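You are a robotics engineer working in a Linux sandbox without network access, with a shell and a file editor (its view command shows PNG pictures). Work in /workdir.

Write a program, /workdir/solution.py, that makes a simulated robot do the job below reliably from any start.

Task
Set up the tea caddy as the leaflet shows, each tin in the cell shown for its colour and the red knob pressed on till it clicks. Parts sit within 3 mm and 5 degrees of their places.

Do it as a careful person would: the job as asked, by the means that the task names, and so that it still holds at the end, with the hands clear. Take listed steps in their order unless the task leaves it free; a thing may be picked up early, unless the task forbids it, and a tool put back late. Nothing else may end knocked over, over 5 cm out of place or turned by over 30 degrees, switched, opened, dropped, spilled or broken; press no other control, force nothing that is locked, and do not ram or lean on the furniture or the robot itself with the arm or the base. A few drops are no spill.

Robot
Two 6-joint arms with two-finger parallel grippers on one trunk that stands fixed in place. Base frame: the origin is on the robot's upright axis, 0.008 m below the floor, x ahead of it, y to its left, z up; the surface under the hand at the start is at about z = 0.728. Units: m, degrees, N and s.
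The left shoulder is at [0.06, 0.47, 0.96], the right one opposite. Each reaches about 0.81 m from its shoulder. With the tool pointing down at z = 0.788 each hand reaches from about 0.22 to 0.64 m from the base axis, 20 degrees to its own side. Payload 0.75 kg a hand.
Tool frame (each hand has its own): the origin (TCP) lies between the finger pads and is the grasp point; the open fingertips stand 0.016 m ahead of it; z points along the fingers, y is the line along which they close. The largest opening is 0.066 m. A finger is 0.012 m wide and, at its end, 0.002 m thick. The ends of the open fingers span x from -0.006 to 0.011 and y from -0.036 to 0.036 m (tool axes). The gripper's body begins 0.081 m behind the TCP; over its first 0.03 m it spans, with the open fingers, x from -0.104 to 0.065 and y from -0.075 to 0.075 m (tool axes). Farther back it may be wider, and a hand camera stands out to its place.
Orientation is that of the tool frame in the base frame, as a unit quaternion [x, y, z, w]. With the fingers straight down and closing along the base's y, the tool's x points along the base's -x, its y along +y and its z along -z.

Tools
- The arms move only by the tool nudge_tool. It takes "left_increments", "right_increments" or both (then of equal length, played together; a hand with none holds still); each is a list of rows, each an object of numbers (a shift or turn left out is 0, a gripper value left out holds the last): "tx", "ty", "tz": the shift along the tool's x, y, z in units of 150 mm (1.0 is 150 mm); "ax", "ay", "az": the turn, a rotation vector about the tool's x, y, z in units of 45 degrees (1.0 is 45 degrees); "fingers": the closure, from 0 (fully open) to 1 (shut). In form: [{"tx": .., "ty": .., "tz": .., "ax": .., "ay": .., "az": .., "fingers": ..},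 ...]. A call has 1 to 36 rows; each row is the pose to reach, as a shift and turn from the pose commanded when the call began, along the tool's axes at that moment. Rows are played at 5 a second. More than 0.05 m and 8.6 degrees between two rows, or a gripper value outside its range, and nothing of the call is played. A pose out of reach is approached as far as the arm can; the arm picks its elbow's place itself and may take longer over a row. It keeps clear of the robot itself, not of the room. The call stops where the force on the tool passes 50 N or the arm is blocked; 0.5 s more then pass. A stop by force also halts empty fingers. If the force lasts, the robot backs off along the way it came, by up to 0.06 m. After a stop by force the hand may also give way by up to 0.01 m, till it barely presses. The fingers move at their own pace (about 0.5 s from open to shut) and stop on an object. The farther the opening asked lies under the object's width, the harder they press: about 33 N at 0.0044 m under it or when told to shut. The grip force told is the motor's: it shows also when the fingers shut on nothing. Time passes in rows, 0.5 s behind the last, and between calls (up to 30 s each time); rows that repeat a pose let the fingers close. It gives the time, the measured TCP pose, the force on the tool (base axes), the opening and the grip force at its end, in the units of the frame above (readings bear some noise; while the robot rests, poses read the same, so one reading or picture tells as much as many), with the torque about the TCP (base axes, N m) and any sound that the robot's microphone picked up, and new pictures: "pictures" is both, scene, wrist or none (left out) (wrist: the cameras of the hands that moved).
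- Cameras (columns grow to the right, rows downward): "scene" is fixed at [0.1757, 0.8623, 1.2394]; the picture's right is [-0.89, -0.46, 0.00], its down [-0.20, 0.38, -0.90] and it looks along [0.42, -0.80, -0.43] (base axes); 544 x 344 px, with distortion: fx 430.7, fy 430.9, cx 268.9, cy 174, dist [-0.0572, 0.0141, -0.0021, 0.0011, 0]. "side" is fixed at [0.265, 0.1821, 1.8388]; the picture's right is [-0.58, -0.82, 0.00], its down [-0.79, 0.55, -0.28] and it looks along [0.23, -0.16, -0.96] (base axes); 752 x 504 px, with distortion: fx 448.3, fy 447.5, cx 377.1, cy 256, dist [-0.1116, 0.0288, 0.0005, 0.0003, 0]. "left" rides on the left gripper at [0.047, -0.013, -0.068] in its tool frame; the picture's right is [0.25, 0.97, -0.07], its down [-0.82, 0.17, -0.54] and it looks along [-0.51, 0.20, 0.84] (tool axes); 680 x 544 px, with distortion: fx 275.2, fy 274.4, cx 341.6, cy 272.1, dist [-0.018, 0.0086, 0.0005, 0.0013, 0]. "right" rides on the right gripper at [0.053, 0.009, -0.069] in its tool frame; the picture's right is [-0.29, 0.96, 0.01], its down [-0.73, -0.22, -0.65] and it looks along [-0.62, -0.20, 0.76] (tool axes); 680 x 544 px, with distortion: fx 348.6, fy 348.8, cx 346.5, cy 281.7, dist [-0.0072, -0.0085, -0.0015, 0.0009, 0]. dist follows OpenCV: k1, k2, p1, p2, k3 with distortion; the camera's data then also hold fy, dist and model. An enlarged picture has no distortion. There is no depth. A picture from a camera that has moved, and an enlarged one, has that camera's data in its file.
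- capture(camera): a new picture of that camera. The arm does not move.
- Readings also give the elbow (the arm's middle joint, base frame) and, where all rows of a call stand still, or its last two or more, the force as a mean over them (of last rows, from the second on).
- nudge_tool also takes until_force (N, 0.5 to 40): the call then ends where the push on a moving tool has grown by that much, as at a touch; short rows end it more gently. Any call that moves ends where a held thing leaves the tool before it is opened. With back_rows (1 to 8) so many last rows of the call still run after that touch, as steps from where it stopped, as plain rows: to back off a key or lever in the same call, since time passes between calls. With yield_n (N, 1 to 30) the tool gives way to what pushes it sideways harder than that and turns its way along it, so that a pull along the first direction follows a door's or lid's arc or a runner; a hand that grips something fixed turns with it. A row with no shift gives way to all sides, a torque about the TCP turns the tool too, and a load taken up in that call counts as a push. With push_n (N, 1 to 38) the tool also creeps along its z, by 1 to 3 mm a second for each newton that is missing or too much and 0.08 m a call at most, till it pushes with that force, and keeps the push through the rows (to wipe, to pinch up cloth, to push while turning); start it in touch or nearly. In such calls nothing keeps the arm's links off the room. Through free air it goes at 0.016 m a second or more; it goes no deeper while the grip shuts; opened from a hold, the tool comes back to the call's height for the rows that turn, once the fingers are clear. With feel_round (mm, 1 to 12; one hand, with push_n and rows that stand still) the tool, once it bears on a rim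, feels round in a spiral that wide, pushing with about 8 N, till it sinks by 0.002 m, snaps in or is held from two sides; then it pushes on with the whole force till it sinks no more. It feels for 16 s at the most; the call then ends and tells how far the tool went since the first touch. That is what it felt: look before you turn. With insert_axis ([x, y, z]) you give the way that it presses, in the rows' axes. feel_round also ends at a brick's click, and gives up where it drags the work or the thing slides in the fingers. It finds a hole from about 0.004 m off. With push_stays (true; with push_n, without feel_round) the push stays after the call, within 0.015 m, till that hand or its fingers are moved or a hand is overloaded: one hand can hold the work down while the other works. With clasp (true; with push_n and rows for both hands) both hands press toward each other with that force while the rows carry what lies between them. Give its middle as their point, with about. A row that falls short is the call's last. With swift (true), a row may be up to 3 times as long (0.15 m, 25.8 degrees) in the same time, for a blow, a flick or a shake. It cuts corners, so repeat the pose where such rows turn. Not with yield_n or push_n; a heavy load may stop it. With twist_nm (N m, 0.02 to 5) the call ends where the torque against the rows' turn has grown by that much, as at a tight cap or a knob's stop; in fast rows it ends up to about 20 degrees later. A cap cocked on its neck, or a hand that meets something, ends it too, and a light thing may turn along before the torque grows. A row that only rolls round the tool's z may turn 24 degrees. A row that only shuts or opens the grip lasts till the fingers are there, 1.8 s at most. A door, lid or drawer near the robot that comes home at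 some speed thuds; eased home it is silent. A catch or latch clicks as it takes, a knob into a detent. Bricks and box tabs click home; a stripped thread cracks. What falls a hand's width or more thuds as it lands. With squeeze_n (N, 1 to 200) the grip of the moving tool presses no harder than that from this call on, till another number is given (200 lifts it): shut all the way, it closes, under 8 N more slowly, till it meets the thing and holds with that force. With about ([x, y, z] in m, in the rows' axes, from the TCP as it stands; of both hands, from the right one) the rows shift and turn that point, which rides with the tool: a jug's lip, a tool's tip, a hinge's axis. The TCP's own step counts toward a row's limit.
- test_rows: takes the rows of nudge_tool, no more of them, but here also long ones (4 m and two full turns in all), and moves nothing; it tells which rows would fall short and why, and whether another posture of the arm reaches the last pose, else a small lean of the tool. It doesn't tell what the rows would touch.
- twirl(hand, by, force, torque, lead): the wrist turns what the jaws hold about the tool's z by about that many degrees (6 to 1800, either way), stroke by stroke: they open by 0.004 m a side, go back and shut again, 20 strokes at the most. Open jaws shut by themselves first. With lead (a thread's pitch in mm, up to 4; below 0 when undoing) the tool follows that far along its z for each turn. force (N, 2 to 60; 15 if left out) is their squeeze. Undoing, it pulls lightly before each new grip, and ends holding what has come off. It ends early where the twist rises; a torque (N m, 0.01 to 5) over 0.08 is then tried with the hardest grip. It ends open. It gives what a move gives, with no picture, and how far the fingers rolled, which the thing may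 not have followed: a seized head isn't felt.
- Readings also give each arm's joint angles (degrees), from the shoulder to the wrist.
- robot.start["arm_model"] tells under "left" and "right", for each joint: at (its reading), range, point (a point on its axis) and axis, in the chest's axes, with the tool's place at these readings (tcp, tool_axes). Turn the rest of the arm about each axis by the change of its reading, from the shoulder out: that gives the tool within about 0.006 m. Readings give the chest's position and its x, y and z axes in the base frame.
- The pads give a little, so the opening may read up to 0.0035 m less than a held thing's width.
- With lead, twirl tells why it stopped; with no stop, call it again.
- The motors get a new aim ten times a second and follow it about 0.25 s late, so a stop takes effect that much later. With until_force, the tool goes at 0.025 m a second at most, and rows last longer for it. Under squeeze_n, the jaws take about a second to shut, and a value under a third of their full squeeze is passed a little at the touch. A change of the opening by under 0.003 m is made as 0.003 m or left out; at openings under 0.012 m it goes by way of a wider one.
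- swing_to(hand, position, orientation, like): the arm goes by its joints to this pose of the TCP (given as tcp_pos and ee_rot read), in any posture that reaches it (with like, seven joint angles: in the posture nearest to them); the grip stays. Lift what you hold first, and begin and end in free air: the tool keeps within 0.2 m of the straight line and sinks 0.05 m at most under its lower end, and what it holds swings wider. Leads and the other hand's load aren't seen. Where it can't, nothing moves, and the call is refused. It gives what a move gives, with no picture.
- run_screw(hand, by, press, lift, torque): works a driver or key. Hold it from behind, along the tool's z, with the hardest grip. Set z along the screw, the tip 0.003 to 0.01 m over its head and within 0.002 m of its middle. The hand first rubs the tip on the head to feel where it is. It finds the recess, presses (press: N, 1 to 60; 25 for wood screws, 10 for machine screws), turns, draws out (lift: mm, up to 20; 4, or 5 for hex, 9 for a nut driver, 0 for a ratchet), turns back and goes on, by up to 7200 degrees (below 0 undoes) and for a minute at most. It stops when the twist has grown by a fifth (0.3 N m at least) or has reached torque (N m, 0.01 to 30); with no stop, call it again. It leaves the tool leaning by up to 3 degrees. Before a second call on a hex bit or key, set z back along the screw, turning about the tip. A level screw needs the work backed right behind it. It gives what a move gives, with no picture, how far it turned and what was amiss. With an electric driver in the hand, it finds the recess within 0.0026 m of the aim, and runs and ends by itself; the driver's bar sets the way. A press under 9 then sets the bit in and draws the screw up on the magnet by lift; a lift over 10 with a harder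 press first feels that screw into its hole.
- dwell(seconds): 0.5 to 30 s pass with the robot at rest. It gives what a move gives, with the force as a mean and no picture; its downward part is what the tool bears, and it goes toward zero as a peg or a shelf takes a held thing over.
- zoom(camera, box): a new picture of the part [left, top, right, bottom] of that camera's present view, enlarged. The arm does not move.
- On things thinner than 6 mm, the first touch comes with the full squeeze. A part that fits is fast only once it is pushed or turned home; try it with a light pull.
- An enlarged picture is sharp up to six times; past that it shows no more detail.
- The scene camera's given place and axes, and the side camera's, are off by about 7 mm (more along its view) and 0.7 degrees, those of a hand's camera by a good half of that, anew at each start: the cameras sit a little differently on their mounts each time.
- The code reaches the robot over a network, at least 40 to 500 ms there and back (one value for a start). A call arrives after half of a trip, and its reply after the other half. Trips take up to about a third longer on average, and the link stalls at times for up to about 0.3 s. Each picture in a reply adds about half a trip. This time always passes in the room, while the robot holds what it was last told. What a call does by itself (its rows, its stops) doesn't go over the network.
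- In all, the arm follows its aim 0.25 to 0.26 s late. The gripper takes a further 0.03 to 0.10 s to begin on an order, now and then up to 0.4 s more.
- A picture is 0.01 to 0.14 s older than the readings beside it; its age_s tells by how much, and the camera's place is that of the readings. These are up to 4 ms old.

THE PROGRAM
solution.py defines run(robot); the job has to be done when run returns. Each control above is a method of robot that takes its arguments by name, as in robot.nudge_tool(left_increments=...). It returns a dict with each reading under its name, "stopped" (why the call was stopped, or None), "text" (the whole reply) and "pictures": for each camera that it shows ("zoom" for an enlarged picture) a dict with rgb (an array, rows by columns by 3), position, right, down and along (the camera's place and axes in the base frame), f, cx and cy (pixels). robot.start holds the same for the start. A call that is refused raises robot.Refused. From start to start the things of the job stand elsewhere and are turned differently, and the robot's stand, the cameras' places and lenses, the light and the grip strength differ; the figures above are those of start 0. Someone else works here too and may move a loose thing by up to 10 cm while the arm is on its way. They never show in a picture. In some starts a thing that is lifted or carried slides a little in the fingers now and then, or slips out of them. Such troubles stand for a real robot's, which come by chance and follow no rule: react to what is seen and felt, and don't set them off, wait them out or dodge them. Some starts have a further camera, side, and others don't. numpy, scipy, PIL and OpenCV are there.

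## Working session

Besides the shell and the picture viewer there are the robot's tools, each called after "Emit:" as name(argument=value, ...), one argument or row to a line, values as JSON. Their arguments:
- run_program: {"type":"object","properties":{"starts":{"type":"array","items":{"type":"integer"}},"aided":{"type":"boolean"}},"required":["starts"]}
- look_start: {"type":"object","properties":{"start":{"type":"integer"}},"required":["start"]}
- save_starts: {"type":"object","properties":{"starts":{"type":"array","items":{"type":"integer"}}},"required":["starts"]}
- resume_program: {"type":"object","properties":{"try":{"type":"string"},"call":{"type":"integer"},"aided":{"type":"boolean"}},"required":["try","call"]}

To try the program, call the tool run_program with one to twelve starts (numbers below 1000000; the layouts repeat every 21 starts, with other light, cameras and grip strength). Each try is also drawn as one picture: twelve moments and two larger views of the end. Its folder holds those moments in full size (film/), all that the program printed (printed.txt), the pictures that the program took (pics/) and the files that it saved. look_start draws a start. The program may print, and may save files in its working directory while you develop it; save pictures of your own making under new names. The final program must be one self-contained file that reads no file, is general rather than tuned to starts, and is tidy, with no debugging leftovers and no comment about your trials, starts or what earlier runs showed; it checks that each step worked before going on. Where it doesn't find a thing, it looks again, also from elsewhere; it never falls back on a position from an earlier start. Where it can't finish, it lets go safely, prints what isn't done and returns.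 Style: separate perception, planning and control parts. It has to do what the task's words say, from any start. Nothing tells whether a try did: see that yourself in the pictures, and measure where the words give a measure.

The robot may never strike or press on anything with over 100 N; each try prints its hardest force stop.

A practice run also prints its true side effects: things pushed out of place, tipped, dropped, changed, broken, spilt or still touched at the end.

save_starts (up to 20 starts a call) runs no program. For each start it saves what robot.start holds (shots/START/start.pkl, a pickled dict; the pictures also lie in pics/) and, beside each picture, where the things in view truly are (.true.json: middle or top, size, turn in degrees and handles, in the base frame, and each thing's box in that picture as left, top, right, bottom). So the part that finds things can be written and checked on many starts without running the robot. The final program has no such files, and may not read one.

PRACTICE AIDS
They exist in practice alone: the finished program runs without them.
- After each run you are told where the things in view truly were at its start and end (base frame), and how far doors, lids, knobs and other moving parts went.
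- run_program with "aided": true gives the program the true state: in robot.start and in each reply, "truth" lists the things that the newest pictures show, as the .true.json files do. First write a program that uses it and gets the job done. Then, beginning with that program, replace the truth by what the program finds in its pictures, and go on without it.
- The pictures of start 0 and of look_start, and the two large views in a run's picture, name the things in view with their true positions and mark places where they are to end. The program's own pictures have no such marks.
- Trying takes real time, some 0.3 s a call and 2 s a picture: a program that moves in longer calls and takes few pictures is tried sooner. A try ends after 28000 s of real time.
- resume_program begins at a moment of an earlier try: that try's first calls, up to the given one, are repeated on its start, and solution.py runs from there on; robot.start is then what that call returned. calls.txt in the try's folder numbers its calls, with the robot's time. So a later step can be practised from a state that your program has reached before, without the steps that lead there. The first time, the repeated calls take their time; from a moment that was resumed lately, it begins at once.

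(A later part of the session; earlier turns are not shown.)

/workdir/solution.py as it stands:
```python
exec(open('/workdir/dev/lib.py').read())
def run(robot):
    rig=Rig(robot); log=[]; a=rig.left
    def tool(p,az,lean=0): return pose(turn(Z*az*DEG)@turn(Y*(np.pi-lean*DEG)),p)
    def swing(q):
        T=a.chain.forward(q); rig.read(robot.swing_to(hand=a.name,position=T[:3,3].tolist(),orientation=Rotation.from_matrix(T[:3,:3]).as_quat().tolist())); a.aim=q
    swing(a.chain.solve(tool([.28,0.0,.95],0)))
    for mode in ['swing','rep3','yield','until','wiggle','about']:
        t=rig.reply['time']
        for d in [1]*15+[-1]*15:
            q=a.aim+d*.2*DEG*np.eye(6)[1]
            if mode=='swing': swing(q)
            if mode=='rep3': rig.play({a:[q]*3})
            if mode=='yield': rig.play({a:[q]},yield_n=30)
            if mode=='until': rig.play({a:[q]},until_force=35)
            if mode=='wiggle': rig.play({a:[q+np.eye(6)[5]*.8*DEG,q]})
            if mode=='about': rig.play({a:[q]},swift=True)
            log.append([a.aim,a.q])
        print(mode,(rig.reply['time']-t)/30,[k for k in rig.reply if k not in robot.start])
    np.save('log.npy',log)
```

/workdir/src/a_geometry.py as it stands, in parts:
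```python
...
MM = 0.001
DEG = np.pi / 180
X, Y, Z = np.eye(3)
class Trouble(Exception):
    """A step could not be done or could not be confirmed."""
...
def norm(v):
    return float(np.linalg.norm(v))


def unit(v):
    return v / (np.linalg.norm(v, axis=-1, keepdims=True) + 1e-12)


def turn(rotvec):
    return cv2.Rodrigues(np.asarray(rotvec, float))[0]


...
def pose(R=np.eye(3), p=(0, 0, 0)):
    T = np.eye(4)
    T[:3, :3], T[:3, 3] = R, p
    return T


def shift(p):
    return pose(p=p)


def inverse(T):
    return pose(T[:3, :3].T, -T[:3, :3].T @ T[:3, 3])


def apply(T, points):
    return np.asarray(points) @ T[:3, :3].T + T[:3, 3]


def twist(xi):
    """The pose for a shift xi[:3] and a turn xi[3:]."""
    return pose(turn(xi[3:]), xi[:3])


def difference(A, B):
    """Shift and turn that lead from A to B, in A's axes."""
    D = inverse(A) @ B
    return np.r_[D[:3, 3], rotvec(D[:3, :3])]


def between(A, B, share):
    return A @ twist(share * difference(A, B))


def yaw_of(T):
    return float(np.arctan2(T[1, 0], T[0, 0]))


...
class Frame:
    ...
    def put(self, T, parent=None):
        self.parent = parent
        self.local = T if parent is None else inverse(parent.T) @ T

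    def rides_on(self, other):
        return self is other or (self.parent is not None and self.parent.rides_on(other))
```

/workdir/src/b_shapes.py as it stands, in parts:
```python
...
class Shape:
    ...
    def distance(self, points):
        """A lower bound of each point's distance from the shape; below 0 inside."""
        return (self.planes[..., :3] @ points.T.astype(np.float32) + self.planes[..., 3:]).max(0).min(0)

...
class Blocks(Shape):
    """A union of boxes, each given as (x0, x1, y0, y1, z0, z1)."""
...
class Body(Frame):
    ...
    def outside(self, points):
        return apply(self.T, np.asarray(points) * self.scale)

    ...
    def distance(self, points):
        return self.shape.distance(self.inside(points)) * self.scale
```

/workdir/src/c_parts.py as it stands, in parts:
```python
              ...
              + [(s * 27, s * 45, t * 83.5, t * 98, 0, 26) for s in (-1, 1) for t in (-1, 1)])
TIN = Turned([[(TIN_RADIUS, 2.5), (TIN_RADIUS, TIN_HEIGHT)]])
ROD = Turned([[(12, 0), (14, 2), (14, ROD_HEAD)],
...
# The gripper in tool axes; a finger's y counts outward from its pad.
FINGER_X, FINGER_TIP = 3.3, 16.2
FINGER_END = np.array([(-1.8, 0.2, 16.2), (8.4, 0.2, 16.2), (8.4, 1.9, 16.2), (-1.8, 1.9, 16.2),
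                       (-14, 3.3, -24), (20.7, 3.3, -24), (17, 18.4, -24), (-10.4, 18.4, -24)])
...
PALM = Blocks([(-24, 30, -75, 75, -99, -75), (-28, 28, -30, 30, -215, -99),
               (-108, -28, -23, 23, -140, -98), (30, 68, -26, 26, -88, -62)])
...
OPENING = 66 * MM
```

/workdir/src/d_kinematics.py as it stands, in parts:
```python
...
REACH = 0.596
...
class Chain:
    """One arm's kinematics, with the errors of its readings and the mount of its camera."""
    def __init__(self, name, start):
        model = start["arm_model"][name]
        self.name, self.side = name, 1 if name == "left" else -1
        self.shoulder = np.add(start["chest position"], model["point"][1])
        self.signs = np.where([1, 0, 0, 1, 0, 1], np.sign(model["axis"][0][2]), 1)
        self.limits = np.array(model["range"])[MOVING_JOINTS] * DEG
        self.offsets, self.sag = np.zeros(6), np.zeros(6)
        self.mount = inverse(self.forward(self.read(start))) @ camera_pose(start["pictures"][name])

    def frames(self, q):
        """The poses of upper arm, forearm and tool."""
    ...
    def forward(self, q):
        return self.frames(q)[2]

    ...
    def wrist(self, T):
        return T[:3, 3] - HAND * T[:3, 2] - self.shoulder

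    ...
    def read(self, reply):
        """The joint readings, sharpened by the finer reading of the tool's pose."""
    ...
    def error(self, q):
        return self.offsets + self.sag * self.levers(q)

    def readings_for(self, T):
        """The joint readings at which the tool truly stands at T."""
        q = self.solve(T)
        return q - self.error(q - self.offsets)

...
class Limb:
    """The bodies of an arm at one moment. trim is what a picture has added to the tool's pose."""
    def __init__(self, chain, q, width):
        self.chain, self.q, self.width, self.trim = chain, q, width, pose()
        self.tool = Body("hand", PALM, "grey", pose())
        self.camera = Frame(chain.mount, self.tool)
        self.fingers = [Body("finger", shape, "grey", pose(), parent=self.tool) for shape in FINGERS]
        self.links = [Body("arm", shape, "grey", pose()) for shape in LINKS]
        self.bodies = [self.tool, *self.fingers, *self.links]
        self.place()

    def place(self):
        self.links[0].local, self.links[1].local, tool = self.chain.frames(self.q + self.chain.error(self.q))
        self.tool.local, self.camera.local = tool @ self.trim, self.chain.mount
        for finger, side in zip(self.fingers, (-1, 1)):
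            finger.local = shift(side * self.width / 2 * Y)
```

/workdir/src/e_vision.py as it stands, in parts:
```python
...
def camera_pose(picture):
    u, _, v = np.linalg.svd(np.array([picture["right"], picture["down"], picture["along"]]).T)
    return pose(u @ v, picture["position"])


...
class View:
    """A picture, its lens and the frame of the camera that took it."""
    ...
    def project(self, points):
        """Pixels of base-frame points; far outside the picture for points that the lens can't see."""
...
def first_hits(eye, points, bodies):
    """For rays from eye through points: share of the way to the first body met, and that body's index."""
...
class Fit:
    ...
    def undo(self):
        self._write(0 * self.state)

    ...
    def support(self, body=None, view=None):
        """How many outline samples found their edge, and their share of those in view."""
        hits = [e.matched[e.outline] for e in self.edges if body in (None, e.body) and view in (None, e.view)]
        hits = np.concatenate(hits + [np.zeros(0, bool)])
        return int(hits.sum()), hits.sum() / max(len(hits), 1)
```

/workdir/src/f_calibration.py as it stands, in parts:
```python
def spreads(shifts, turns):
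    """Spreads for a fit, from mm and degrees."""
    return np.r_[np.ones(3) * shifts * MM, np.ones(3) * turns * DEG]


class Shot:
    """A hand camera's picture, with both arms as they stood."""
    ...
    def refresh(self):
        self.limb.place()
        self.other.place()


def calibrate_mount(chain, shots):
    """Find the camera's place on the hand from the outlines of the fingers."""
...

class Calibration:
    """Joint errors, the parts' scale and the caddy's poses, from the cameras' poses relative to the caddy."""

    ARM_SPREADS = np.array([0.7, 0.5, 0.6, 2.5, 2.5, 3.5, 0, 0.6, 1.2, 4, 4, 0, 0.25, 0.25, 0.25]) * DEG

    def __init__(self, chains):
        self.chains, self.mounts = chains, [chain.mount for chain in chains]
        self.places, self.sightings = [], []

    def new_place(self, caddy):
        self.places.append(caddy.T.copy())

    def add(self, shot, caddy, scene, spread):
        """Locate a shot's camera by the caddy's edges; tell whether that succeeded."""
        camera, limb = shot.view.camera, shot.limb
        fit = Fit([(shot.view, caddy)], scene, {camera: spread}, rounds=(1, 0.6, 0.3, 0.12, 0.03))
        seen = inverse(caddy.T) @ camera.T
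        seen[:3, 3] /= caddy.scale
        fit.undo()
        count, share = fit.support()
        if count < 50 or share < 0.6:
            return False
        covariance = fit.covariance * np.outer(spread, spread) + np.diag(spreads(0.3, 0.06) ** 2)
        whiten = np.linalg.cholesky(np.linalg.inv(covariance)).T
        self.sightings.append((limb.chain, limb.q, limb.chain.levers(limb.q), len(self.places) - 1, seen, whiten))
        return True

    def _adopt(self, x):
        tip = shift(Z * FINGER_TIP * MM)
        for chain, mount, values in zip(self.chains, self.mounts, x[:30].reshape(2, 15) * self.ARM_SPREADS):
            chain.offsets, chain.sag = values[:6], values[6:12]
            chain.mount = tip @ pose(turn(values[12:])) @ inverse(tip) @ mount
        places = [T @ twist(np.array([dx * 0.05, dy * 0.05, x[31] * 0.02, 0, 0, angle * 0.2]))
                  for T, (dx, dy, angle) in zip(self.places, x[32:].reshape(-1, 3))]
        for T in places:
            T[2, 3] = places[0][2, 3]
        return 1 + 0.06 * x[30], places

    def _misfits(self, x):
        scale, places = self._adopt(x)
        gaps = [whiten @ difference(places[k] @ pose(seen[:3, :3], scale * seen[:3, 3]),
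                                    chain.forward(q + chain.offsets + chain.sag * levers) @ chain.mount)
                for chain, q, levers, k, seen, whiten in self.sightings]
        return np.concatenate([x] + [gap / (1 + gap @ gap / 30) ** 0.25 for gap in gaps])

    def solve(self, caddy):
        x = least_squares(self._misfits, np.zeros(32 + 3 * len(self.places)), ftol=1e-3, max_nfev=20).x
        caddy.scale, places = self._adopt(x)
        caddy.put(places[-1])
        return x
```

View /workdir/v/a.png

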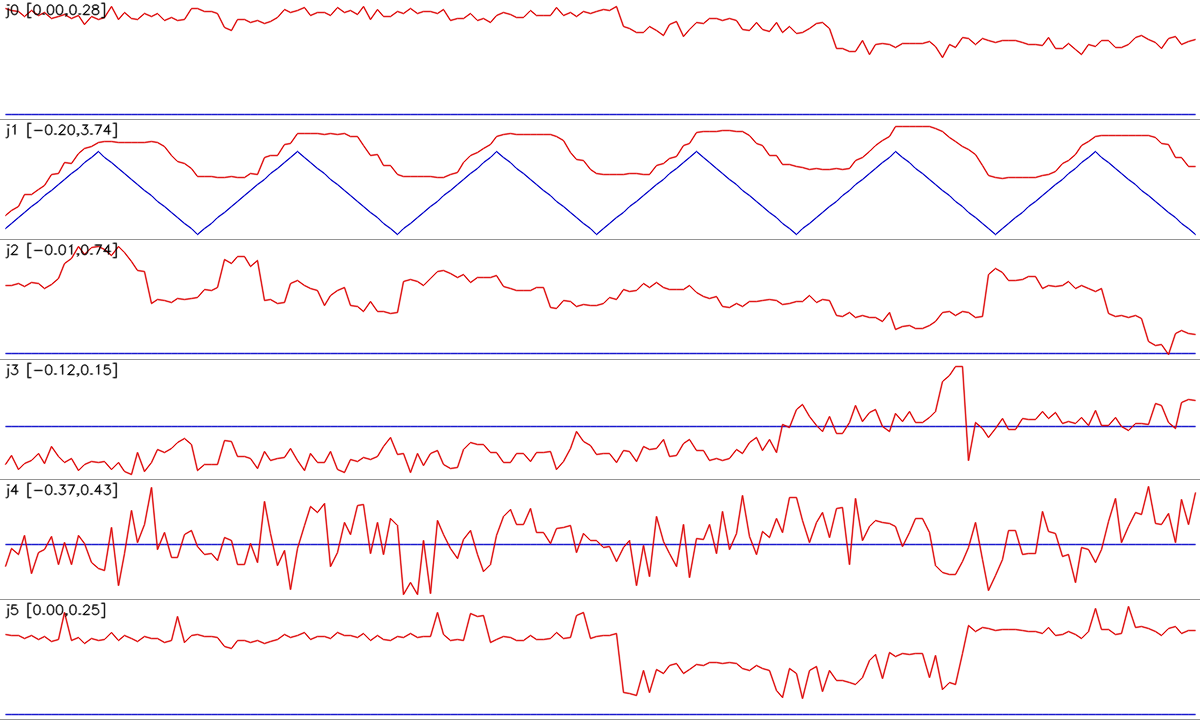

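```bash
cd /workdir
python3 - <<'E'
p='src/c_parts.py'; s=open(p).read()
a=s.index('PALM = '); b=s.index('LINKS =')
s=s[:a]+s[b:]
s=s.replace('FINGER_X, FINGER_TIP = 3.3, 16.2\n','PINCH = np.array([3.3, 0, 14]) * MM\n')
s=s.replace('TIN = Turned','''REST = Blocks([(s * 85, s * 105, -18, 18, 0, 25) for s in (-1, 1)] + [(-85, 85, -7, 7, 0, 8)])
TIN = Turned''')
s+='''TRUNK = Blocks([(-100, 172, -600, 600, 700, 835)] + [(-40, 150, s * 380, s * 560, 835, 1000) for s in (-1, 1)], 500)


def palm_shape(lens):
    x, y, z = lens / MM
    return Blocks([(-24, 30, -75, 75, -99, -75), (-28, 28, -30, 30, -215, -99), (-108, -28, -23, 23, -140, -98),
                   (30, x + 20, y - 15, y + 15, z - 22, z + 6)], 500)
'''
open(p,'w').write(s)
p='src/d_kinematics.py'; s=open(p).read()
s=s.replace('''camera_pose(start["pictures"][name])
''','''camera_pose(start["pictures"][name])
        self.palm = palm_shape(self.mount[:3, 3])
''').replace('Body("hand", PALM,','Body("hand", chain.palm,')
open(p,'w').write(s)
p='src/f_calibration.py'; s=open(p).read()
s=s[:s.index('class Calibration')]+'''class Calibration:
    """Joint errors, the parts' scale and the caddy's pose, from the cameras' poses relative to the caddy."""

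    ARM_SPREADS = np.array([0.7, 0.5, 0.6, 2.5, 2.5, 3.5, 0, 0.6, 1.2, 4, 4, 0, 0.25, 0.25, 0.25]) * DEG

    def __init__(self, chains, caddy):
        self.chains, self.mounts = chains, [chain.mount for chain in chains]
        self.caddy, self.guess = caddy, caddy.T.copy()
        self.sightings, self.state = [], np.zeros(35)

    def add(self, shot, spread):
        """Locate a shot's camera by the caddy's edges; tell whether that succeeded."""
        camera, limb, caddy = shot.view.camera, shot.limb, self.caddy
        fit = Fit([(shot.view, caddy)], [caddy], {camera: spread}, rounds=(1, 0.6, 0.3, 0.12, 0.03))
        seen = inverse(caddy.T) @ camera.T
        seen[:3, 3] /= caddy.scale
        fit.undo()
        count, share = fit.support()
        if count < 50 or share < 0.6:
            return False
        covariance = fit.covariance * np.outer(spread, spread) + np.diag(spreads(0.3, 0.06) ** 2)
        whiten = np.linalg.cholesky(np.linalg.inv(covariance)).T
        self.sightings.append((limb.chain, limb.q, limb.chain.levers(limb.q), seen, whiten))
        return True

    def _adopt(self, x):
        for chain, mount, values in zip(self.chains, self.mounts, x[:30].reshape(2, 15) * self.ARM_SPREADS):
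            chain.offsets, chain.sag = values[:6], values[6:12]
            chain.mount = shift(PINCH) @ pose(turn(values[12:])) @ shift(-PINCH) @ mount
        self.caddy.scale = 1 + 0.06 * x[30]
        self.caddy.put(self.guess @ twist(np.r_[0.05 * x[31:34], 0, 0, 0.2 * x[34]]))

    def _misfits(self, x):
        self._adopt(x)
        gaps = [whiten @ difference(self.caddy.T @ pose(seen[:3, :3], self.caddy.scale * seen[:3, 3]),
                                    chain.forward(q + chain.offsets + chain.sag * levers) @ chain.mount)
                for chain, q, levers, seen, whiten in self.sightings]
        return np.concatenate([x] + [gap / (1 + gap @ gap / 30) ** 0.25 for gap in gaps])

    def solve(self):
        self.state = least_squares(self._misfits, self.state, ftol=1e-3, max_nfev=20).x
        self._adopt(self.state)
'''
open(p,'w').write(s)
E
cat > src/h_planning.py <<'E'


# =============================================================================
# Planning: grips, viewpoints and routes that keep clear of everything
# =============================================================================

class World:
    """What is known of the things on the table."""

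    def __init__(self):
        self.trunk = Body("trunk", TRUNK, "grey", pose())
        self.things, self.table, self.scale = [], TABLE_GUESS, 1.0
        self.floor = TABLE_GUESS + 0.19   # hands stay above this until the things are known

    def add(self, name, shape, colour, T):
        self.things.append(Body(name, shape, colour, T, self.scale))
        return self.things[-1]


class Obstacles:
    def __init__(self, bodies, floor):
        self.bodies, self.floor = bodies, floor
        self.skins = [body.outside(body.shape.skin) for body in bodies]
        self.lo, self.hi = (np.reshape([f(skin, axis=0) for skin in self.skins], (-1, 3)) for f in (np.min, np.max))

    def gap(self, bodies, most):
        """The least distance between the bodies and the obstacles, counted up to `most`."""
        for body in bodies:
            skin = body.outside(body.shape.skin)
            lo, hi = skin.min(0) - most, skin.max(0) + most
            most = min(most, skin[:, 2].min() - self.floor)
            for k in np.flatnonzero(np.all((self.lo < hi) & (self.hi > lo), axis=1)):
                mine = skin[np.all((skin > self.lo[k] - most) & (skin < self.hi[k] + most), axis=1)]
                theirs = self.skins[k][np.all((self.skins[k] > lo) & (self.skins[k] < hi), axis=1)]
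                most = min(self.bodies[k].distance(mine).min(initial=most), body.distance(theirs).min(initial=most))
                if most < 0:
                    return float(most)
        return float(most)


def pinch(point, azimuth, lean, cant=0.0):
    """The tool's pose when it pinches a point from above; it leans along the azimuth and cants across it."""
    R = turn(Z * azimuth * DEG) @ turn(X * cant * DEG) @ turn(Y * (180 - lean) * DEG)
    return pose(R, point - R @ PINCH)


def spun(T, count=24):
    return [T @ pose(turn(Z * 2 * np.pi * k / count)) for k in range(count)]


class Station:
    """Where a part is taken or left: its equally good poses, the hand's way out, and the fingers' opening."""

    def __init__(self, poses, way_out, width, ignore=()):
        self.poses, self.way_out, self.width, self.ignore = poses, way_out, width, ignore


class Planner:
    def __init__(self, world, arms):
        self.world, self.arms = world, arms

    def obstacles(self, arm=None, ignore=()):
        """All things but those in this arm's hand; with an arm, also the other arm."""
        bodies = [b for b in self.world.things if b not in ignore and not (arm and b.rides_on(arm.tool))]
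        others = [b for other in self.arms if arm and other is not arm for b in other.bodies]
        return Obstacles(bodies + others + [self.world.trunk], self.world.floor)

    @staticmethod
    def ghost(arm, T, width=None):
        return Limb(arm.chain, arm.chain.readings_for(T), arm.width if width is None else width)

    def _best_stand(self, arm, grip, station, obstacles, bound):
        """The cheapest of a station's poses for this grip, if one costs less than the bound."""
        options = []
        for T in station.poses:
            strain = arm.chain.strain(T @ grip)
            if strain <= 1:
                strain = max(strain, arm.chain.strain(shift(station.way_out) @ T @ grip))
            if strain <= 1:
                options.append((0.5 * strain ** 2 + 0.03 * abs(arm.chain.solve(T @ grip)[5]), T))
        best = None
        for cost, T in sorted(options, key=lambda option: option[0]):
            if cost >= bound:
                break
            gap = 10 * MM
            for share in (0, 0.4, 1):
                gap = obstacles.gap(self.ghost(arm, shift(share * station.way_out) @ T @ grip, station.width).bodies, gap)
                total = cost + ((10 * MM - gap) / (6 * MM)) ** 3 if gap > MM else np.inf
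                if total >= bound:
                    break
            else:
                bound, best = total, T
        return bound, best

    def choose(self, arm, part, grips, stations, bound=20.0):
        """The best of the (cost, grip) pairs: its whole cost, the grip and the part's pose at each station."""
        obstacles = [self.obstacles(ignore=(part, *station.ignore)) for station in stations]
        best = None
        for cost, grip in sorted(grips, key=lambda option: option[0]):
            poses = []
            while cost < bound and len(poses) < len(stations):
                more, T = self._best_stand(arm, grip, stations[len(poses)], obstacles[len(poses)], bound - cost)
                cost = np.inf if T is None else cost + more
                poses.append(T)
            if cost < bound:
                bound, best = cost, (cost, grip, poses)
        return best

    def _waypoints(self, chain, corners):
        """Joint readings, a row apart, along straight lines in joint space."""
        path = [corners[0]]
        for a, b in zip(corners, corners[1:]):
            poses = [chain.forward(q) for q in np.linspace(a, b, 7)]
            steps = np.array([difference(A, B) for A, B in zip(poses, poses[1:])])
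            rows = max(6 * np.linalg.norm(steps[:, :3], axis=1).max() / 0.03,
                       6 * np.linalg.norm(steps[:, 3:], axis=1).max() / (6.5 * DEG), np.abs(b - a).max() / (8 * DEG))
            path += list(np.linspace(a, b, int(rows) + 2)[1:])
        return path

    def route(self, arm, goal, width=None):
        """A path to the goal: straight if that is free, else raised and drawn in toward the shoulder."""
        chain, obstacles = arm.chain, self.obstacles(arm)
        ghost = Limb(chain, arm.q, max(arm.width, width or 0))
        load = [Body(b.name, b.shape, b.colour, b.local, b.scale, ghost.tool)
                for b in self.world.things if b.parent is arm.tool]

        def gap(q):
            ghost.q = q
            ghost.place()
            return obstacles.gap(load + ghost.bodies, 25 * MM)

        def lifted(q, rise, draw):
            T = shift(rise * Z) @ chain.forward(q)
            w = chain.wrist(T)
            out = min(max(norm(w[:2]) - draw, min(norm(w[:2]), 0.3)), np.sqrt(max(REACH ** 2 - w[2] ** 2, 0.04)))
            return chain.solve(shift((out / norm(w[:2]) - 1) * w * (1, 1, 0)) @ T)

        start, end = arm.q, chain.readings_for(goal)
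        ends = [(chain.forward(q)[:3, 3], gap(q) - 2 * MM) for q in (start, end)]
        top = max(p[2] for p, _ in ends)
        ways = [[]] + [[lifted(q, max(top + rise - p[2], 0), draw) for q, (p, _) in zip((start, end), ends)]
                       for draw in (0, 0.12) for rise in (-0.12, -0.06, 0, 0.04, 0.08, 0.13, 0.2)]
        best, most = None, -8 * MM
        for corners in ways:
            path, spare = self._waypoints(chain, [start, *corners, end]), 0
            for q in path[1:-1]:
                found = gap(q)
                need = min(22 * MM, *(g + 0.15 * norm(ghost.tool.p - p) for p, g in ends))
                spare = min(spare, found - need)
                if spare <= most:
                    break
            else:
                best, most = path[1:], spare
                if spare == 0:
                    break
        return best

    @staticmethod
    def gaze(chain, eye, target, roll):
        """The tool's pose with its camera at eye and the target just beyond the fingertips in the picture."""
        sight, wanted = unit(PINCH + 11 * MM * X - chain.mount[:3, 3]), unit(np.subtract(target, eye))
        out = np.subtract(eye, chain.shoulder)
        R = turn(Z * (np.arctan2(out[1], out[0]) + roll * DEG)) @ turn(Y * np.pi)
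        R = turn(unit(np.cross(R @ sight, wanted)) * np.arccos(np.clip(R @ sight @ wanted, -1, 1))) @ R
        return pose(R, eye - R @ chain.mount[:3, 3])

    def viewpoints(self, arm, points, distance, elevation, crowd=(), ignore=()):
        """Tool poses from which this arm sees the points, the best first. crowd: bodies that will be near."""
        chain, target = arm.chain, points.mean(0)
        things = [b for b in self.world.things if b not in ignore and not b.rides_on(arm.tool)] + list(crowd)
        obstacles, options = Obstacles(things + [self.world.trunk], self.world.floor), []
        for azimuth, rise, far in itertools.product(range(0, 360, 20), (-12, 0, 12, 24), (1, 1.25, 1.6)):
            eye = target + far * distance * turn(Z * azimuth * DEG) @ turn(-Y * (elevation + rise) * DEG) @ X
            if norm(eye - chain.shoulder) > REACH + 0.12:
                continue
            cost = 4 * np.mean(first_hits(eye, points, things)[0] < 1) + abs(rise) / 24 + 2 * (far - 1)
            for roll in range(-120, 121, 40):
                T = self.gaze(chain, eye, target, roll)
                if chain.strain(T) < 0.7:
                    options.append((cost + 0.25 * np.abs(chain.solve(T) - arm.q).max(), T))
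        for _, T in sorted(options, key=lambda option: option[0]):
            if obstacles.gap(self.ghost(arm, T, OPENING).bodies, 40 * MM) > 35 * MM:
                yield T
E
cat > src/i_control.py <<'E'


# =============================================================================
# Control: moving soft joints that have friction
# =============================================================================

FRICTION = np.array([0.24, 0.6, 0.36, 0.12, 0.04, 0.25]) * DEG   # how far a joint trails its aim
DROOP = np.array([0, 2.3, 1.7, 0, 0, 0]) * DEG                   # per metre of the weight's lever
FINEST = np.array([0.05, 0.07, 0.1, 0.1, 0, 0.15]) * DEG         # smaller corrections are left out
LEARNING = np.array([0.5, 0.6, 0.5, 0.3, 0.2, 0.3])
MOST_ROWS = 36


class Stopped(Trouble):
    """The robot ended a move early."""


def row_between(A, B):
    step = difference(A, B) / np.repeat([0.15, 45 * DEG], 3)
    return dict(zip(("tx", "ty", "tz", "ax", "ay", "az"), map(float, step)))


class Arm(Limb):
    """A limb with its motors' aim, and the leads of that aim at which each joint starts to move."""

    def __init__(self, name, start):
        chain = Chain(name, start)
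        super().__init__(chain, chain.read(start), start[name + "_gripper_width"])
        self.name, self.held = name, None
        self.aim, self.heading = self.neutral(self.q), np.zeros(6)
        self.leads = {sign: sign * FRICTION for sign in (-1, 1)}

    def neutral(self, q):
        return q - DROOP * self.chain.levers(q)

    def adopt_trim(self):
        self.trim = inverse(self.chain.forward(self.q + self.chain.error(self.q))) @ self.tool.local

    def line(self, goal, step=6 * MM):
        """Joint readings along the straight way to the goal."""
        way = difference(self.tool.T, goal)
        rows = int(max(norm(way[:3]) / step, norm(way[3:]) / (4 * DEG))) + 1
        poses = [between(self.tool.T, goal, k / rows) @ inverse(self.trim) for k in range(1, rows + 1)]
        if self.chain.strain(poses[-1]) > 1.25:
            raise Trouble(f"the {self.name} hand can't reach its place")
        return [self.chain.readings_for(T) for T in poses]

    def aims_for(self, path):
        """The motors' aims that draw the joints along a path of readings; the first takes up the slack."""
        aims, aim, resting = [], self.aim, self.q
        self.heading = np.zeros(6)
        for q in path:
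            moves = np.abs(q - resting) > FINEST
            lead = np.where(q > resting, self.leads[1], self.leads[-1])
            if not aims:
                aims.append(np.where(moves & ((q > resting) != (aim > self.neutral(resting) + lead)),
                                     self.neutral(resting) + lead, aim))
            self.heading = np.where(moves, np.sign(q - resting), self.heading)
            aim, resting = np.where(moves, self.neutral(q) + lead, aim), np.where(moves, q, resting)
            aims.append(aim)
        return aims

    def learn(self):
        """After a move through free air, correct the leads by those that the joints needed."""
        expected = np.where(self.heading > 0, self.leads[1], self.leads[-1])
        surprise = np.clip(self.aim - self.neutral(self.q) - expected, -DEG, DEG) * np.abs(self.heading) * LEARNING
        for sign in (-1, 1):
            self.leads[sign] = self.leads[sign] + surprise * np.where(self.heading == sign, 1, [0.4] * 3 + [1] * 3)
        width = np.clip(self.leads[1] - self.leads[-1], FRICTION, 3.5 * FRICTION)
        middle = np.clip((self.leads[1] + self.leads[-1]) / 2, -2 * DEG, 2 * DEG)
        self.leads = {sign: middle + sign * width / 2 for sign in (-1, 1)}


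class Rig:
    """Both arms, and all the calls that move them."""

    def __init__(self, robot):
        self.robot, self.reply = robot, robot.start
        self.arms = self.left, self.right = [Arm(name, robot.start) for name in ("left", "right")]

    def other(self, arm):
        return self.right if arm is self.left else self.left

    def _read(self, reply):
        self.reply = reply
        for arm in self.arms:
            arm.q, arm.width = arm.chain.read(reply), reply[arm.name + "_gripper_width"]
            arm.place()

    def reset_aim(self, arm, aim=None):
        """Give the arm an absolute aim, so that later rows count from a known pose."""
        aim = arm.neutral(arm.q) + (arm.leads[1] + arm.leads[-1]) / 2 if aim is None else aim
        T = arm.chain.forward(aim)
        self._read(self.robot.swing_to(hand=arm.name, position=T[:3, 3].tolist(),
                                       orientation=Rotation.from_matrix(T[:3, :3]).as_quat().tolist(),
                                       like=list(map(float, self.reply[arm.name + "_joint angles"]))))
        arm.aim = aim

    def play(self, aims, widths=None, **options):
        """Send each arm's aims as rows, with the fingers' opening where one is given."""
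        count = max(map(len, aims.values()))
        for first in range(0, count, MOST_ROWS):
            rows = {}
            for arm, path in aims.items():
                part = [path[min(k, len(path) - 1)] for k in range(first, min(first + MOST_ROWS, count))]
                grip = {"fingers": float(np.clip(1 - widths[arm] / OPENING, 0, 1))} if arm in (widths or {}) else {}
                origin, arm.aim = arm.chain.forward(arm.aim), part[-1]
                rows[arm.name + "_increments"] = [{**row_between(origin, arm.chain.forward(q)), **grip} for q in part]
            self._read(self.robot.nudge_tool(**rows, **options))
            why = self.reply["stopped"] or ("out of reach" in self.reply["text"] and "a pose was out of reach")
            if why:
                for arm in aims:
                    self.reset_aim(arm)
                raise Stopped(why)

    def follow(self, paths, widths=None):
        """Move through free air along paths of joint readings."""
        self.play({arm: arm.aims_for(path) for arm, path in paths.items()}, widths)
        for arm in paths:
            arm.learn()

    def settle(self, arm, goal, within=1.2 * MM, point=PINCH, step=6 * MM, tries=6):
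        """Go straight to the goal, and correct until the given point of the tool is there."""
        for _ in range(tries):
            if norm(apply(goal, point) - apply(arm.tool.T, point)) < within and \
                    norm(difference(goal, arm.tool.T)[3:]) < 0.7 * DEG:
                return
            self.follow({arm: arm.line(goal, step)})

    def feed(self, arm, goal, way, point=PINCH, push=8 * MM, stride=12 * MM):
        """Advance along `way` to the goal in growing steps, aiming at most `push` beyond whatever blocks.

        Returns the distance that is left.
        """
        def miss():
            return apply(goal, point) - apply(arm.tool.T, point)

        aimed, step, stalls, aside = miss() @ way, 4 * MM, 0, np.zeros(3)
        while miss() @ way > 0.8 * MM and stalls < 2:
            before = miss() @ way
            aimed = max(max(aimed - step, 0) if aimed > 0 else aimed - 2 * MM, before - max(push, step))
            self.play({arm: arm.aims_for(arm.line(shift(aside - aimed * way) @ goal, 5 * MM))})
            left = miss() @ way
            keeps_up = left - aimed < 2.5 * MM
            stalls = stalls + 1 if before - left < 0.8 * MM and left - aimed > 0.7 * push else 0
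            step = min(1.5 * step, stride) if keeps_up else 4 * MM
            aside = np.clip(aside + 0.35 * (miss() - left * way), -2.5 * MM, 2.5 * MM)
        return miss() @ way

    def grip(self, widths):
        self.play({arm: [arm.aim] * 2 for arm in widths}, widths)
E
sed -i 's/^DEG = np.pi \/ 180/DEG = np.pi \/ 180\nTABLE_GUESS = 0.725   # only where the search begins; the height is measured/' src/a_geometry.py
cat > build.py <<'E'
import glob,sys
s=''.join(open(f).read() for f in sorted(glob.glob('/workdir/src/*.py')))
open('/workdir/dev/sol.py','w').write(s); compile(s,'sol','exec')
if sys.argv[1:]==['final']: open('/workdir/solution.py','w').write(s)
else: open('/workdir/solution.py','w').write("import sys; sys.path.insert(0,'/workdir/dev')\nfrom live import run\n")
print(len(s.splitlines()),'lines')
E
python3 build.py
```

```text
1032 lines
```

```bash
cd /workdir && cat > src/g_tracking.py <<'E'


def spread_about(body, T, spread):
    """The body's twists for spreads that are given about another pose."""
    A = inverse(body.T) @ T
    R = A[:3, :3]
    return np.block([[R, np.cross(A[:3, 3], R.T).T], [0 * R, R]]) * spread


class Eyes:
    """Takes pictures with the hand cameras and keeps the world's poses up to date."""

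    def __init__(self, robot, world, arms):
        self.robot, self.world, self.arms = robot, world, arms

    def _other(self, arm):
        return self.arms[arm is self.arms[0]]

    def shot(self, arm):
        return Shot(self.robot.capture(camera=arm.name)["pictures"][arm.name], arm, self._other(arm))

    def views(self, arm, focus=None):
        """The arm's present view, and an enlargement around the focus points if that shows more."""
        masks = arm.fingers + self._other(arm).bodies
        views = [View(self.robot.capture(camera=arm.name)["pictures"][arm.name], arm.camera, masks)]
        if focus is not None:
            pixels, size = views[0].project(focus), views[0].size
            half = size / 2 * max(np.max((np.ptp(pixels, axis=0) + 50) / size), 0.25)
            if half[0] < 0.33 * size[0] and views[0].holds(pixels).any():
                middle = np.clip((pixels.min(0) + pixels.max(0)) / 2, half, size - half)
                box = [int(v) for v in np.r_[middle - half, middle + half]]
                views.append(View(self.robot.zoom(camera=arm.name, box=box)["pictures"]["zoom"], arm.camera, masks))
        return views

    def fit(self, views, loose, rounds=(1.0, 0.5, 0.2, 0.06)):
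        """Fit the loose bodies, and trim the poses of the hands that look."""
        bodies = list(loose)
        looking = [arm for arm in self.arms if any(view.camera is arm.camera for view in views)]
        hands = {arm.tool: spreads(1.0, 0.3) for arm in looking}
        return Fit(list(itertools.product(views, bodies)), self.world.things, {**loose, **hands}, rounds)

    def track(self, views, loose, least=0.55):
        """Update the loose bodies from the views; return those that aren't where they were thought to be."""
        for wider in (1, 3):
            fit = self.fit(views, {body: wider * spread for body, spread in loose.items()})
            lost = [body for body in loose if fit.support(body)[0] < 8 or fit.support(body)[1] < least]
            if not lost:
                break
            fit.undo()
        for arm in self.arms:
            arm.adopt_trim()
        return lost
E
cat > src/j_job.py <<'E'


# =============================================================================
# The job
# =============================================================================

STANDING = spreads((3, 3, 1), (0.3, 0.3, 1))
STANDING_ROUND = spreads((3, 3, 1), (0.3, 0.3, 0))
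SLOTTED = spreads((2.5, 1.5, 1.5), (1.5, 0.5, 1))
IN_HAND = spreads((2, 0.4, 2), (1.2, 2.5, 1))
PUSHED = spreads((2, 2, 0.2), (0.02, 0.02, 0.8))


def plate_grips(part):
    top = part.shape.vertices[:, 2].max() * part.scale
    places = {"short divider": (-19, 19), "long divider": (-21, 21, -32, 32), "card": (0, -25, 25)}[part.name]
    return [(abs(x) / 60 + (lean / 30) ** 2 + abs(cant) / 3 + 0.2 * (x * np.cos(azimuth * DEG) < 0),
             pinch(np.array([x * MM, 0, top - 13 * MM]), azimuth, lean, cant))
            for x in places for azimuth in (0, 180) for lean in range(-40, 41, 8) for cant in (0, -4, 4, -8, 8)]


def round_grips(part):
    top = part.shape.vertices[:, 2].max() * part.scale
    depth = 18 * MM if part.name != "knob" else 9 * MM
    return [((lean / 30) ** 2, pinch((top - depth) * Z, 0, lean)) for lean in range(-63, 64, 7)]


def post_grips(caddy, end):
    x = end * (LENGTH + POST / 2) * MM * caddy.scale
    return [((lean / 35) ** 2 + 0.3 * (azimuth % 180 == 0), pinch(np.array([x, 0, 118 * MM * caddy.scale]), azimuth, lean))
            for azimuth in (0, 90, 180, 270) for lean in range(-70, 71, 7)]


class Job:
    def __init__(self, robot):
        self.rig, self.world = Rig(robot), World()
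        self.left, self.right = self.arms = self.rig.arms
        self.eyes = Eyes(robot, self.world, self.arms)
        self.planner = Planner(self.world, self.arms)

    # ---- moving about ----

    def travel(self, arm, goal, width=None):
        path = self.planner.route(arm, goal, width)
        if path is None:
            raise Trouble(f"no free way for the {arm.name} hand")
        arm.trim = pose()
        self.rig.follow({arm: path}, None if width is None else {arm: width})

    def look_from(self, arm, eye, target, roll=0, width=OPENING):
        mirror = np.array([1, arm.chain.side, 1])
        self.travel(arm, self.planner.gaze(arm.chain, mirror * eye, target, roll * arm.chain.side), width)

    def retire(self, arm):
        self.look_from(arm, (0.30, 0.36, 1.13), (0.42, arm.chain.side * 0.25, self.world.table), width=None)

    def watch(self, arm, points, distance, elevation, crowd=(), ignore=()):
        for T in itertools.islice(self.planner.viewpoints(arm, points, distance, elevation, crowd, ignore), 6):
            if self.planner.route(arm, T, OPENING) is not None:
                return self.travel(arm, T, OPENING)
        raise Trouble(f"no viewpoint for the {arm.name} camera")

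    # ---- getting to know the scene ----

    def survey(self):
        world, shots = self.world, []
        for arm in self.arms:
            self.rig.reset_aim(arm)
        for arm in sorted(self.arms, key=lambda a: -a.tool.p[2]):
            self.retire(arm)
        for arm in self.arms:
            side = arm.chain.side
            for eye, target, roll, width in SURVEY:
                self.look_from(arm, eye, (target[0], side * target[1], world.table), roll, width * MM)
                shots.append(self.eyes.shot(arm))
            self.retire(arm)
            calibrate_mount(arm.chain, shots[-len(SURVEY):])
        for shot in shots:
            shot.refresh()
        self.understand(shots)

    def understand(self, shots):
        world = self.world
        self.caddy = world.add("caddy", CADDY, "oak", find_caddy(shots, world))
        calibration = Calibration([arm.chain for arm in self.arms], self.caddy)
        waiting = shots
        for spread in (spreads(14, 3), spreads(6, 1.5)):
            waiting = [shot for shot in waiting if not calibration.add(shot, spread)]
            calibration.solve()
            for shot in shots:
                shot.refresh()
        for arm in self.arms:
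            arm.place()
        world.table = world.floor = self.caddy.p[2]
        world.scale = self.caddy.scale
        find_things(self, shots)

    # ---- taking and leaving parts ----

    def in_hand(self, arm):
        return spread_about(arm.held, arm.tool.T @ shift(PINCH), IN_HAND)

    def confirm(self, arm, part, spread):
        if self.eyes.track(self.eyes.views(arm), {part: spread}):
            raise Trouble(f"the {part.name} isn't where it was")

    def reach_for(self, arm, part, grip, station, spread):
        self.travel(arm, shift(station.way_out) @ part.T @ grip, station.width)
        self.confirm(arm, part, spread)
        self.rig.settle(arm, shift(station.way_out) @ part.T @ grip, 3 * MM)
        self.rig.settle(arm, part.T @ grip, 2 * MM)
        self.confirm(arm, part, 0.4 * spread)
        self.rig.settle(arm, part.T @ grip, 1.2 * MM)

    def check_hold(self, arm, part, thickness):
        if not max(thickness - 5 * MM, 1.2 * MM) < arm.width < thickness + 4 * MM:
            raise Trouble(f"the {arm.name} hand doesn't hold the {part.name}")

    def take(self, arm, part, grip, thickness):
        self.rig.grip({arm: 0})
        self.check_hold(arm, part, thickness)
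        off = difference(pose(), inverse(arm.tool.T) @ part.T @ grip) * (1, 0, 1, 0, 1, 0)
        part.put(arm.tool.T @ twist(off) @ inverse(grip), arm.tool)
        arm.held = part

    def lift(self, arm, way):
        self.rig.follow({arm: arm.line(shift(way) @ arm.tool.T, 8 * MM)})

    def let_go(self, arm, width, onto=None):
        if arm.held:
            arm.held.put(arm.held.T, onto)
        arm.held = None
        self.rig.grip({arm: width})
        self.rig.reset_aim(arm, arm.aim)

    # ---- bringing the caddy within reach ----

    def carry_caddy(self):
        caddy, rig = self.caddy, self.rig
        goal, height, grips = plan_carry(self.planner, caddy)
        for arm, (grip, station, _) in grips.items():
            self.reach_for(arm, caddy, grip, station, STANDING)
        rig.grip({arm: 0 for arm in self.arms})
        for arm, (_, _, thickness) in grips.items():
            self.check_hold(arm, caddy, thickness)
        holds = {arm: inverse(caddy.T) @ arm.tool.T for arm in self.arms}
        stops = [shift(height * Z) @ caddy.T] * 2 + [shift(height * Z) @ goal, shift(8 * MM * Z) @ goal]
        for T in stops:
            rows = int(norm(T[:3, 3] - caddy.p) / (12 * MM)) + 1
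            rig.follow({arm: [arm.chain.readings_for(between(caddy.T, T, k / rows) @ hold @ inverse(arm.trim))
                              for k in range(1, rows + 1)] for arm, hold in holds.items()})
            caddy.put(T)
        for arm in self.arms:
            arm.leads = {sign: sign * FRICTION for sign in (-1, 1)}
        rig.play({arm: arm.aims_for(arm.line(shift(-2 * MM * Z) @ goal @ hold, 3 * MM)) for arm, hold in holds.items()})
        caddy.put(goal)
        for arm, (_, station, _) in grips.items():
            self.let_go(arm, station.width)
            self.lift(arm, station.way_out)
        self.eyes.track(self.eyes.views(self.left) + self.eyes.views(self.right), {caddy: STANDING})

    # ---- dividers, card and tins ----

    def seat(self, x, y, quarter_turns=0):
        return pose(turn(Z * quarter_turns * np.pi / 2), np.array([x, y, FLOOR]) * MM * self.world.scale)

    def align(self, arm, focus):
        views = self.eyes.views(arm) + self.eyes.views(self.rig.other(arm), focus)
        lost = self.eyes.track(views, {arm.held: self.in_hand(arm), self.caddy: PUSHED})
        if lost:
            raise Trouble(f"lost sight of the {lost[0].name}")

    def install(self, arm, part, seat):
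        world, caddy, rig, scale = self.world, self.caddy, self.rig, self.world.scale
        is_round = isinstance(part.shape, Turned)
        thickness = (2 * TIN_RADIUS if is_round else PLATE) * MM * scale
        depth = (RIM - FLOOR) * MM * scale
        count = 24 if is_round else 1 if part.name == "card" else 2
        source = Station(spun(part.T, 24 if is_round else 1), 36 * MM * Z, min(thickness + 22 * MM, OPENING))
        target = Station(spun(caddy.T @ seat, count), (depth + 18 * MM) * Z, thickness + 8 * MM)
        plan = self.planner.choose(arm, part, round_grips(part) if is_round else plate_grips(part), [source, target])
        if plan is None:
            raise Trouble(f"no grip for the {part.name}")
        _, grip, (taken, placed) = plan
        part.put(taken)
        seat = inverse(caddy.T) @ placed
        extent = corners(part.shape.vertices.min(0), part.shape.vertices.max(0)) * scale
        focus = apply(shift((depth + 3 * MM) * Z) @ placed, extent * (1, 1, 0.6))
        crowd = [b for rise in (0, 1) for b in self.planner.ghost(arm, shift(rise * target.way_out) @ placed @ grip, target.width).bodies]
        self.reach_for(arm, part, grip, source, STANDING_ROUND if is_round else SLOTTED)
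        self.take(arm, part, grip, thickness)
        self.lift(arm, source.way_out)
        self.watch(rig.other(arm), focus, 0.24, 35, crowd, [part])

        def goal(rise):
            return shift(rise * Z) @ caddy.T @ seat @ inverse(part.local)

        self.travel(arm, goal(depth + 18 * MM))
        for _ in range(5):
            self.align(arm, focus)
            rig.settle(arm, goal(depth + 8 * MM), 2 * MM, part.local[:3, 3])
            rig.settle(arm, goal(depth + 2.5 * MM), 0.8 * MM, part.local[:3, 3])
            left = rig.feed(arm, goal(-3 * MM), -Z, part.local[:3, 3])
            self.align(arm, focus)
            if left < 6 * MM:
                break
            rig.settle(arm, goal(depth + 10 * MM), 3 * MM)
        else:
            raise Trouble(f"the {part.name} doesn't go in")
        self.let_go(arm, target.width, caddy)
        self.lift(arm, 40 * MM * Z)
        self.eyes.track(self.eyes.views(arm) + self.eyes.views(rig.other(arm), part.outside(extent)),
                        {part: SLOTTED, caddy: PUSHED})
E
cat > src/h_planning2.py <<'E'


# Camera places (left arm; mirrored for the right), points looked at, the hand's roll and opening.
SURVEY = [((0.36, 0.42, 1.20), (0.50, 0.38), 0, 66), ((0.48, 0.34, 1.20), (0.62, 0.28), 70, 66),
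          ((0.46, 0.24, 1.12), (0.60, 0.02), -50, 48), ((0.44, 0.10, 1.12), (0.62, 0.00), 30, 66),
          ((0.32, 0.08, 1.08), (0.62, 0.00), 80, 30), ((0.30, 0.16, 1.24), (0.48, 0.04), -10, 66),
          ((0.30, 0.30, 1.08), (0.62, 0.02), 0, 48)]


def caddy_places(planner, caddy):
    """Poses where both hands can work from above, with their costs and the loose things in the way."""
    world, places = planner.world, []
    small = [b for b in world.things if b.name == "knob" or b.name.endswith("tin")]
    rest = planner.obstacles(ignore=[caddy, *small])
    rest.floor = 0
    for x, y, yaw in itertools.product(np.arange(0.265, 0.34, 0.01), np.arange(-0.02, 0.07, 0.02), (-100, -90, -80)):
        ghost = Body("caddy", CADDY, "oak", pose(turn(Z * yaw * DEG), (x, y, world.table)), world.scale)
        gap = rest.gap([ghost], 50 * MM)
        near = [b for b in small if ghost.distance(b.outside(b.shape.skin)).min() < 20 * MM]
        if gap > 8 * MM:
            places.append((((50 * MM - gap) / (20 * MM)) ** 2 + len(near) + ((y - 0.01) / 0.04) ** 2
                           + ((x - 0.28) / 0.04) ** 2 + abs(yaw + 90) / 20, ghost.T, near))
    return sorted(places, key=lambda place: place[0])


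def plan_carry(planner, caddy):
    """Where to, how high and by which grips the caddy is carried."""
    goal = caddy_places(planner, caddy)[0][1]
    obstacles = planner.obstacles(ignore=[caddy])
    for height in np.arange(40, 131, 10) * MM:
        way = [shift(height * Z) @ between(caddy.T, goal, share) for share in np.linspace(0, 1, 12)]
        if obstacles.gap([Body("caddy", CADDY, "oak", T, caddy.scale) for T in way[1:-1]], 20 * MM) > 14 * MM:
            break
    grips = {}
    for arm in planner.arms:
        best = None
        for cost, grip in post_grips(caddy, -arm.chain.side):
            thickness = (POST if abs(grip[0, 1]) > 0.5 else 43.8) * MM * caddy.scale
            station = Station([caddy.T], 50 * MM * Z, min(thickness + 24 * MM, OPENING))
            stations = [station, Station([goal], station.way_out, station.width)]
            joints = np.array([arm.chain.solve(T @ grip) for T in way])
            if np.abs(np.diff(joints, axis=0)).max() < 25 * DEG:
                plan = planner.choose(arm, caddy, [(cost, grip)], stations + [Station([T], 0 * Z, thickness) for T in way[::2]],
                                      best or 20.0)
                if plan:
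                    best, grips[arm] = plan[0], (grip, station, thickness)
        if best is None:
            raise Trouble(f"the {arm.name} hand can't carry the caddy")
    return goal, height, grips
E
cat > dev/truthy.py <<'E'
import sol; from sol import *
NAMES=dict(assam='red',rooibos='orange',chamomile='yellow',green='green',mint='teal',berry='purple',jasmine='white',chai='black')
def truth(r,n): return [t for t in r['truth'] if t['name']==n]
def tscale(S): return truth(S,'caddy handle')[0]['size'][2]/.329
def tcaddy(S):
    t=truth(S,'tea caddy')[0]; return pose(turn(Z*t['yaw']*DEG),[*t['centre'][:2],t['foot_top_z'][0]])@shift([0,-.005,0])
def fill(job,S):
    w=job.world; s=w.scale; job.shorts=[]; job.tins={}
    for t in S['truth']:
        n=t['name']; T=pose(turn(Z*t['yaw']*DEG),[*t['centre'][:2],t['foot_top_z'][0]])
        if 'tin' in n: c=NAMES[n.split()[0]]; job.tins[c]=w.add(c+' tin',TIN,c,T)
        if 'knob' in n: job.knob=w.add('knob',KNOB,'red',T)
        if 'short' in n: job.shorts.append(w.add(n,SHORT,'birch',T))
        if 'long' in n: job.long=w.add(n,LONG,'birch',T); w.add('rack',RACK,'grey',T@shift([0,-.04*s,-.008*s]))
        if 'card' in n: job.card=w.add('card',CARD,'blue',T)
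        if n=='caddy handle':
            a=(t['yaw']+90)%180+(0 if t['tilt']==90 else 7.5)
            job.rod=w.add('rod',ROD,'oak',pose(turn(Z*a*DEG)@turn(Y*t['tilt']*DEG),t['centre'])@shift([0,0,-ROD_LENGTH/2*MM*s]))
            w.add('rest',REST,'grey',pose(turn(Z*a*DEG),[*t['centre'][:2],w.table]))
def offline(start):
    import pickle,json,glob
    S=pickle.load(open(f'/workdir/shots/{start}/start.pkl','rb')); tr={}
    for f in glob.glob(f'/workdir/shots/{start}/**/*.true.json',recursive=True):
        J=json.load(open(f))
        for t in (J if isinstance(J,list) else J['things']): tr[t['name']+str(t['centre'])]=t
    S['truth']=list(tr.values()); job=Job(type('R',(),dict(start=S))); w=job.world
    w.scale=tscale(S); job.caddy=w.add('caddy',CADDY,'oak',tcaddy(S)); w.table=w.floor=job.caddy.p[2]; fill(job,S); return job
E
python3 build.py; cd dev; cat > t6.py <<'E'
from truthy import *
import time
np.set_printoptions(suppress=True,linewidth=200,precision=3)
job=offline(0)
for a in job.arms:
  for eye,tg,roll,w in SURVEY:
    sd=a.chain.side; T=job.planner.gaze(a.chain,np.array(eye)*[1,sd,1],(tg[0],sd*tg[1],.725),roll*sd); print(round(a.chain.strain(T),2),(a.chain.solve(T)/DEG).round(),round(min(b.outside(b.shape.skin)[:,2].min() for b in job.planner.ghost(a,T).bodies[:3]),3))
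for s in range(20):
    job=offline(s); t=time.time(); P=caddy_places(job.planner,job.caddy)
    print(s,len(job.world.things),round(P[0][0],1),P[0][1][:2,3],round(yaw_of(P[0][1])/DEG),[b.name for b in P[0][2]],end=' ')
    try: g,h,G=plan_carry(job.planner,job.caddy); print(h,[(round(np.arccos(-v[0][2,2])/DEG),round(v[2]/MM)) for v in G.values()],round(time.time()-t,1))
    except Trouble as e: print(e)
E
python3 t6.py
```

```text
1346 lines
0 [ -4.   2.  75. -10. 108.   6.] 1.106
0 [ -4.  15.  63. -28.  91. -53.] 1.095
0 [-32.  26.  54.  -4.  91.  48.] 1.043
1.71 [-39.  51.  11. -11. 108. -23.] 1.027
0 [-51.  10.  89.  -0.  49. -60.] 0.997
1.26 [-52.  31.  21.   3. 129.  11.] 1.155
0 [-28. -15. 114. -18.  55.  23.] 1.02
0 [  6.   4.  73.   7. 111.  -4.] 1.103
0 [ 3. 19. 58. 29. 96. 53.] 1.092
0.06 [ 33.  27.  52.   1.  92. -45.] 1.038
2.14 [ 39.  52.  11.  11. 111.  23.] 1.019
0 [49. 12. 85.  3. 54. 58.] 0.995
1.45 [ 53.  37.  11.  -6. 135. -11.] 1.147
0 [ 30. -12. 112.  14.  58. -17.] 1.018
0 18 3.2 [0.265 0.02 ] -90 [] the left hand can't carry the caddy
1 18 1.6 [0.285 0.04 ] -90 [] the left hand can't carry the caddy
2 18 0.4 [0.285 0.   ] -90 [] the left hand can't carry the caddy
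3 18 0.1 [0.285 0.02 ] -90 [] the left hand can't carry the caddy
4 18 1.2 [0.295 0.   ] -90 ['knob'] the left hand can't carry the caddy
5 18 0.4 [0.285 0.02 ] -90 [] the left hand can't carry the caddy
6 18 0.6 [0.285 0.02 ] -90 [] the left hand can't carry the caddy
7 18 1.1 [0.275 0.04 ] -90 [] the left hand can't carry the caddy
8 18 0.2 [0.295 0.   ] -90 [] the left hand can't carry the caddy
9 18 1.9 [0.275 0.   ] -90 [] the left hand can't carry the caddy
10 18 2.5 [0.265 0.02 ] -90 [] the left hand can't carry the caddy
11 18 2.2 [0.275 0.   ] -90 [] the left hand can't carry the caddy
12 18 1.6 [0.275 0.02 ] -90 [] the left hand can't carry the caddy
13 18 0.4 [0.285 0.02 ] -90 [] the left hand can't carry the caddy
14 18 0.8 [0.275 0.   ] -90 [] the left hand can't carry the caddy
15 18 1.5 [0.275 0.   ] -90 [] the left hand can't carry the caddy
16 18 0.2 [0.285 0.   ] -90 [] the left hand can't carry the caddy
17 18 2.2 [0.265 0.02 ] -90 [] the left hand can't carry the caddy
18 18 1.8 [0.285 0.   ] -90 ['knob'] the left hand can't carry the caddy
19 18 1.0 [0.275 0.   ] -90 [] the left hand can't carry the caddy
```

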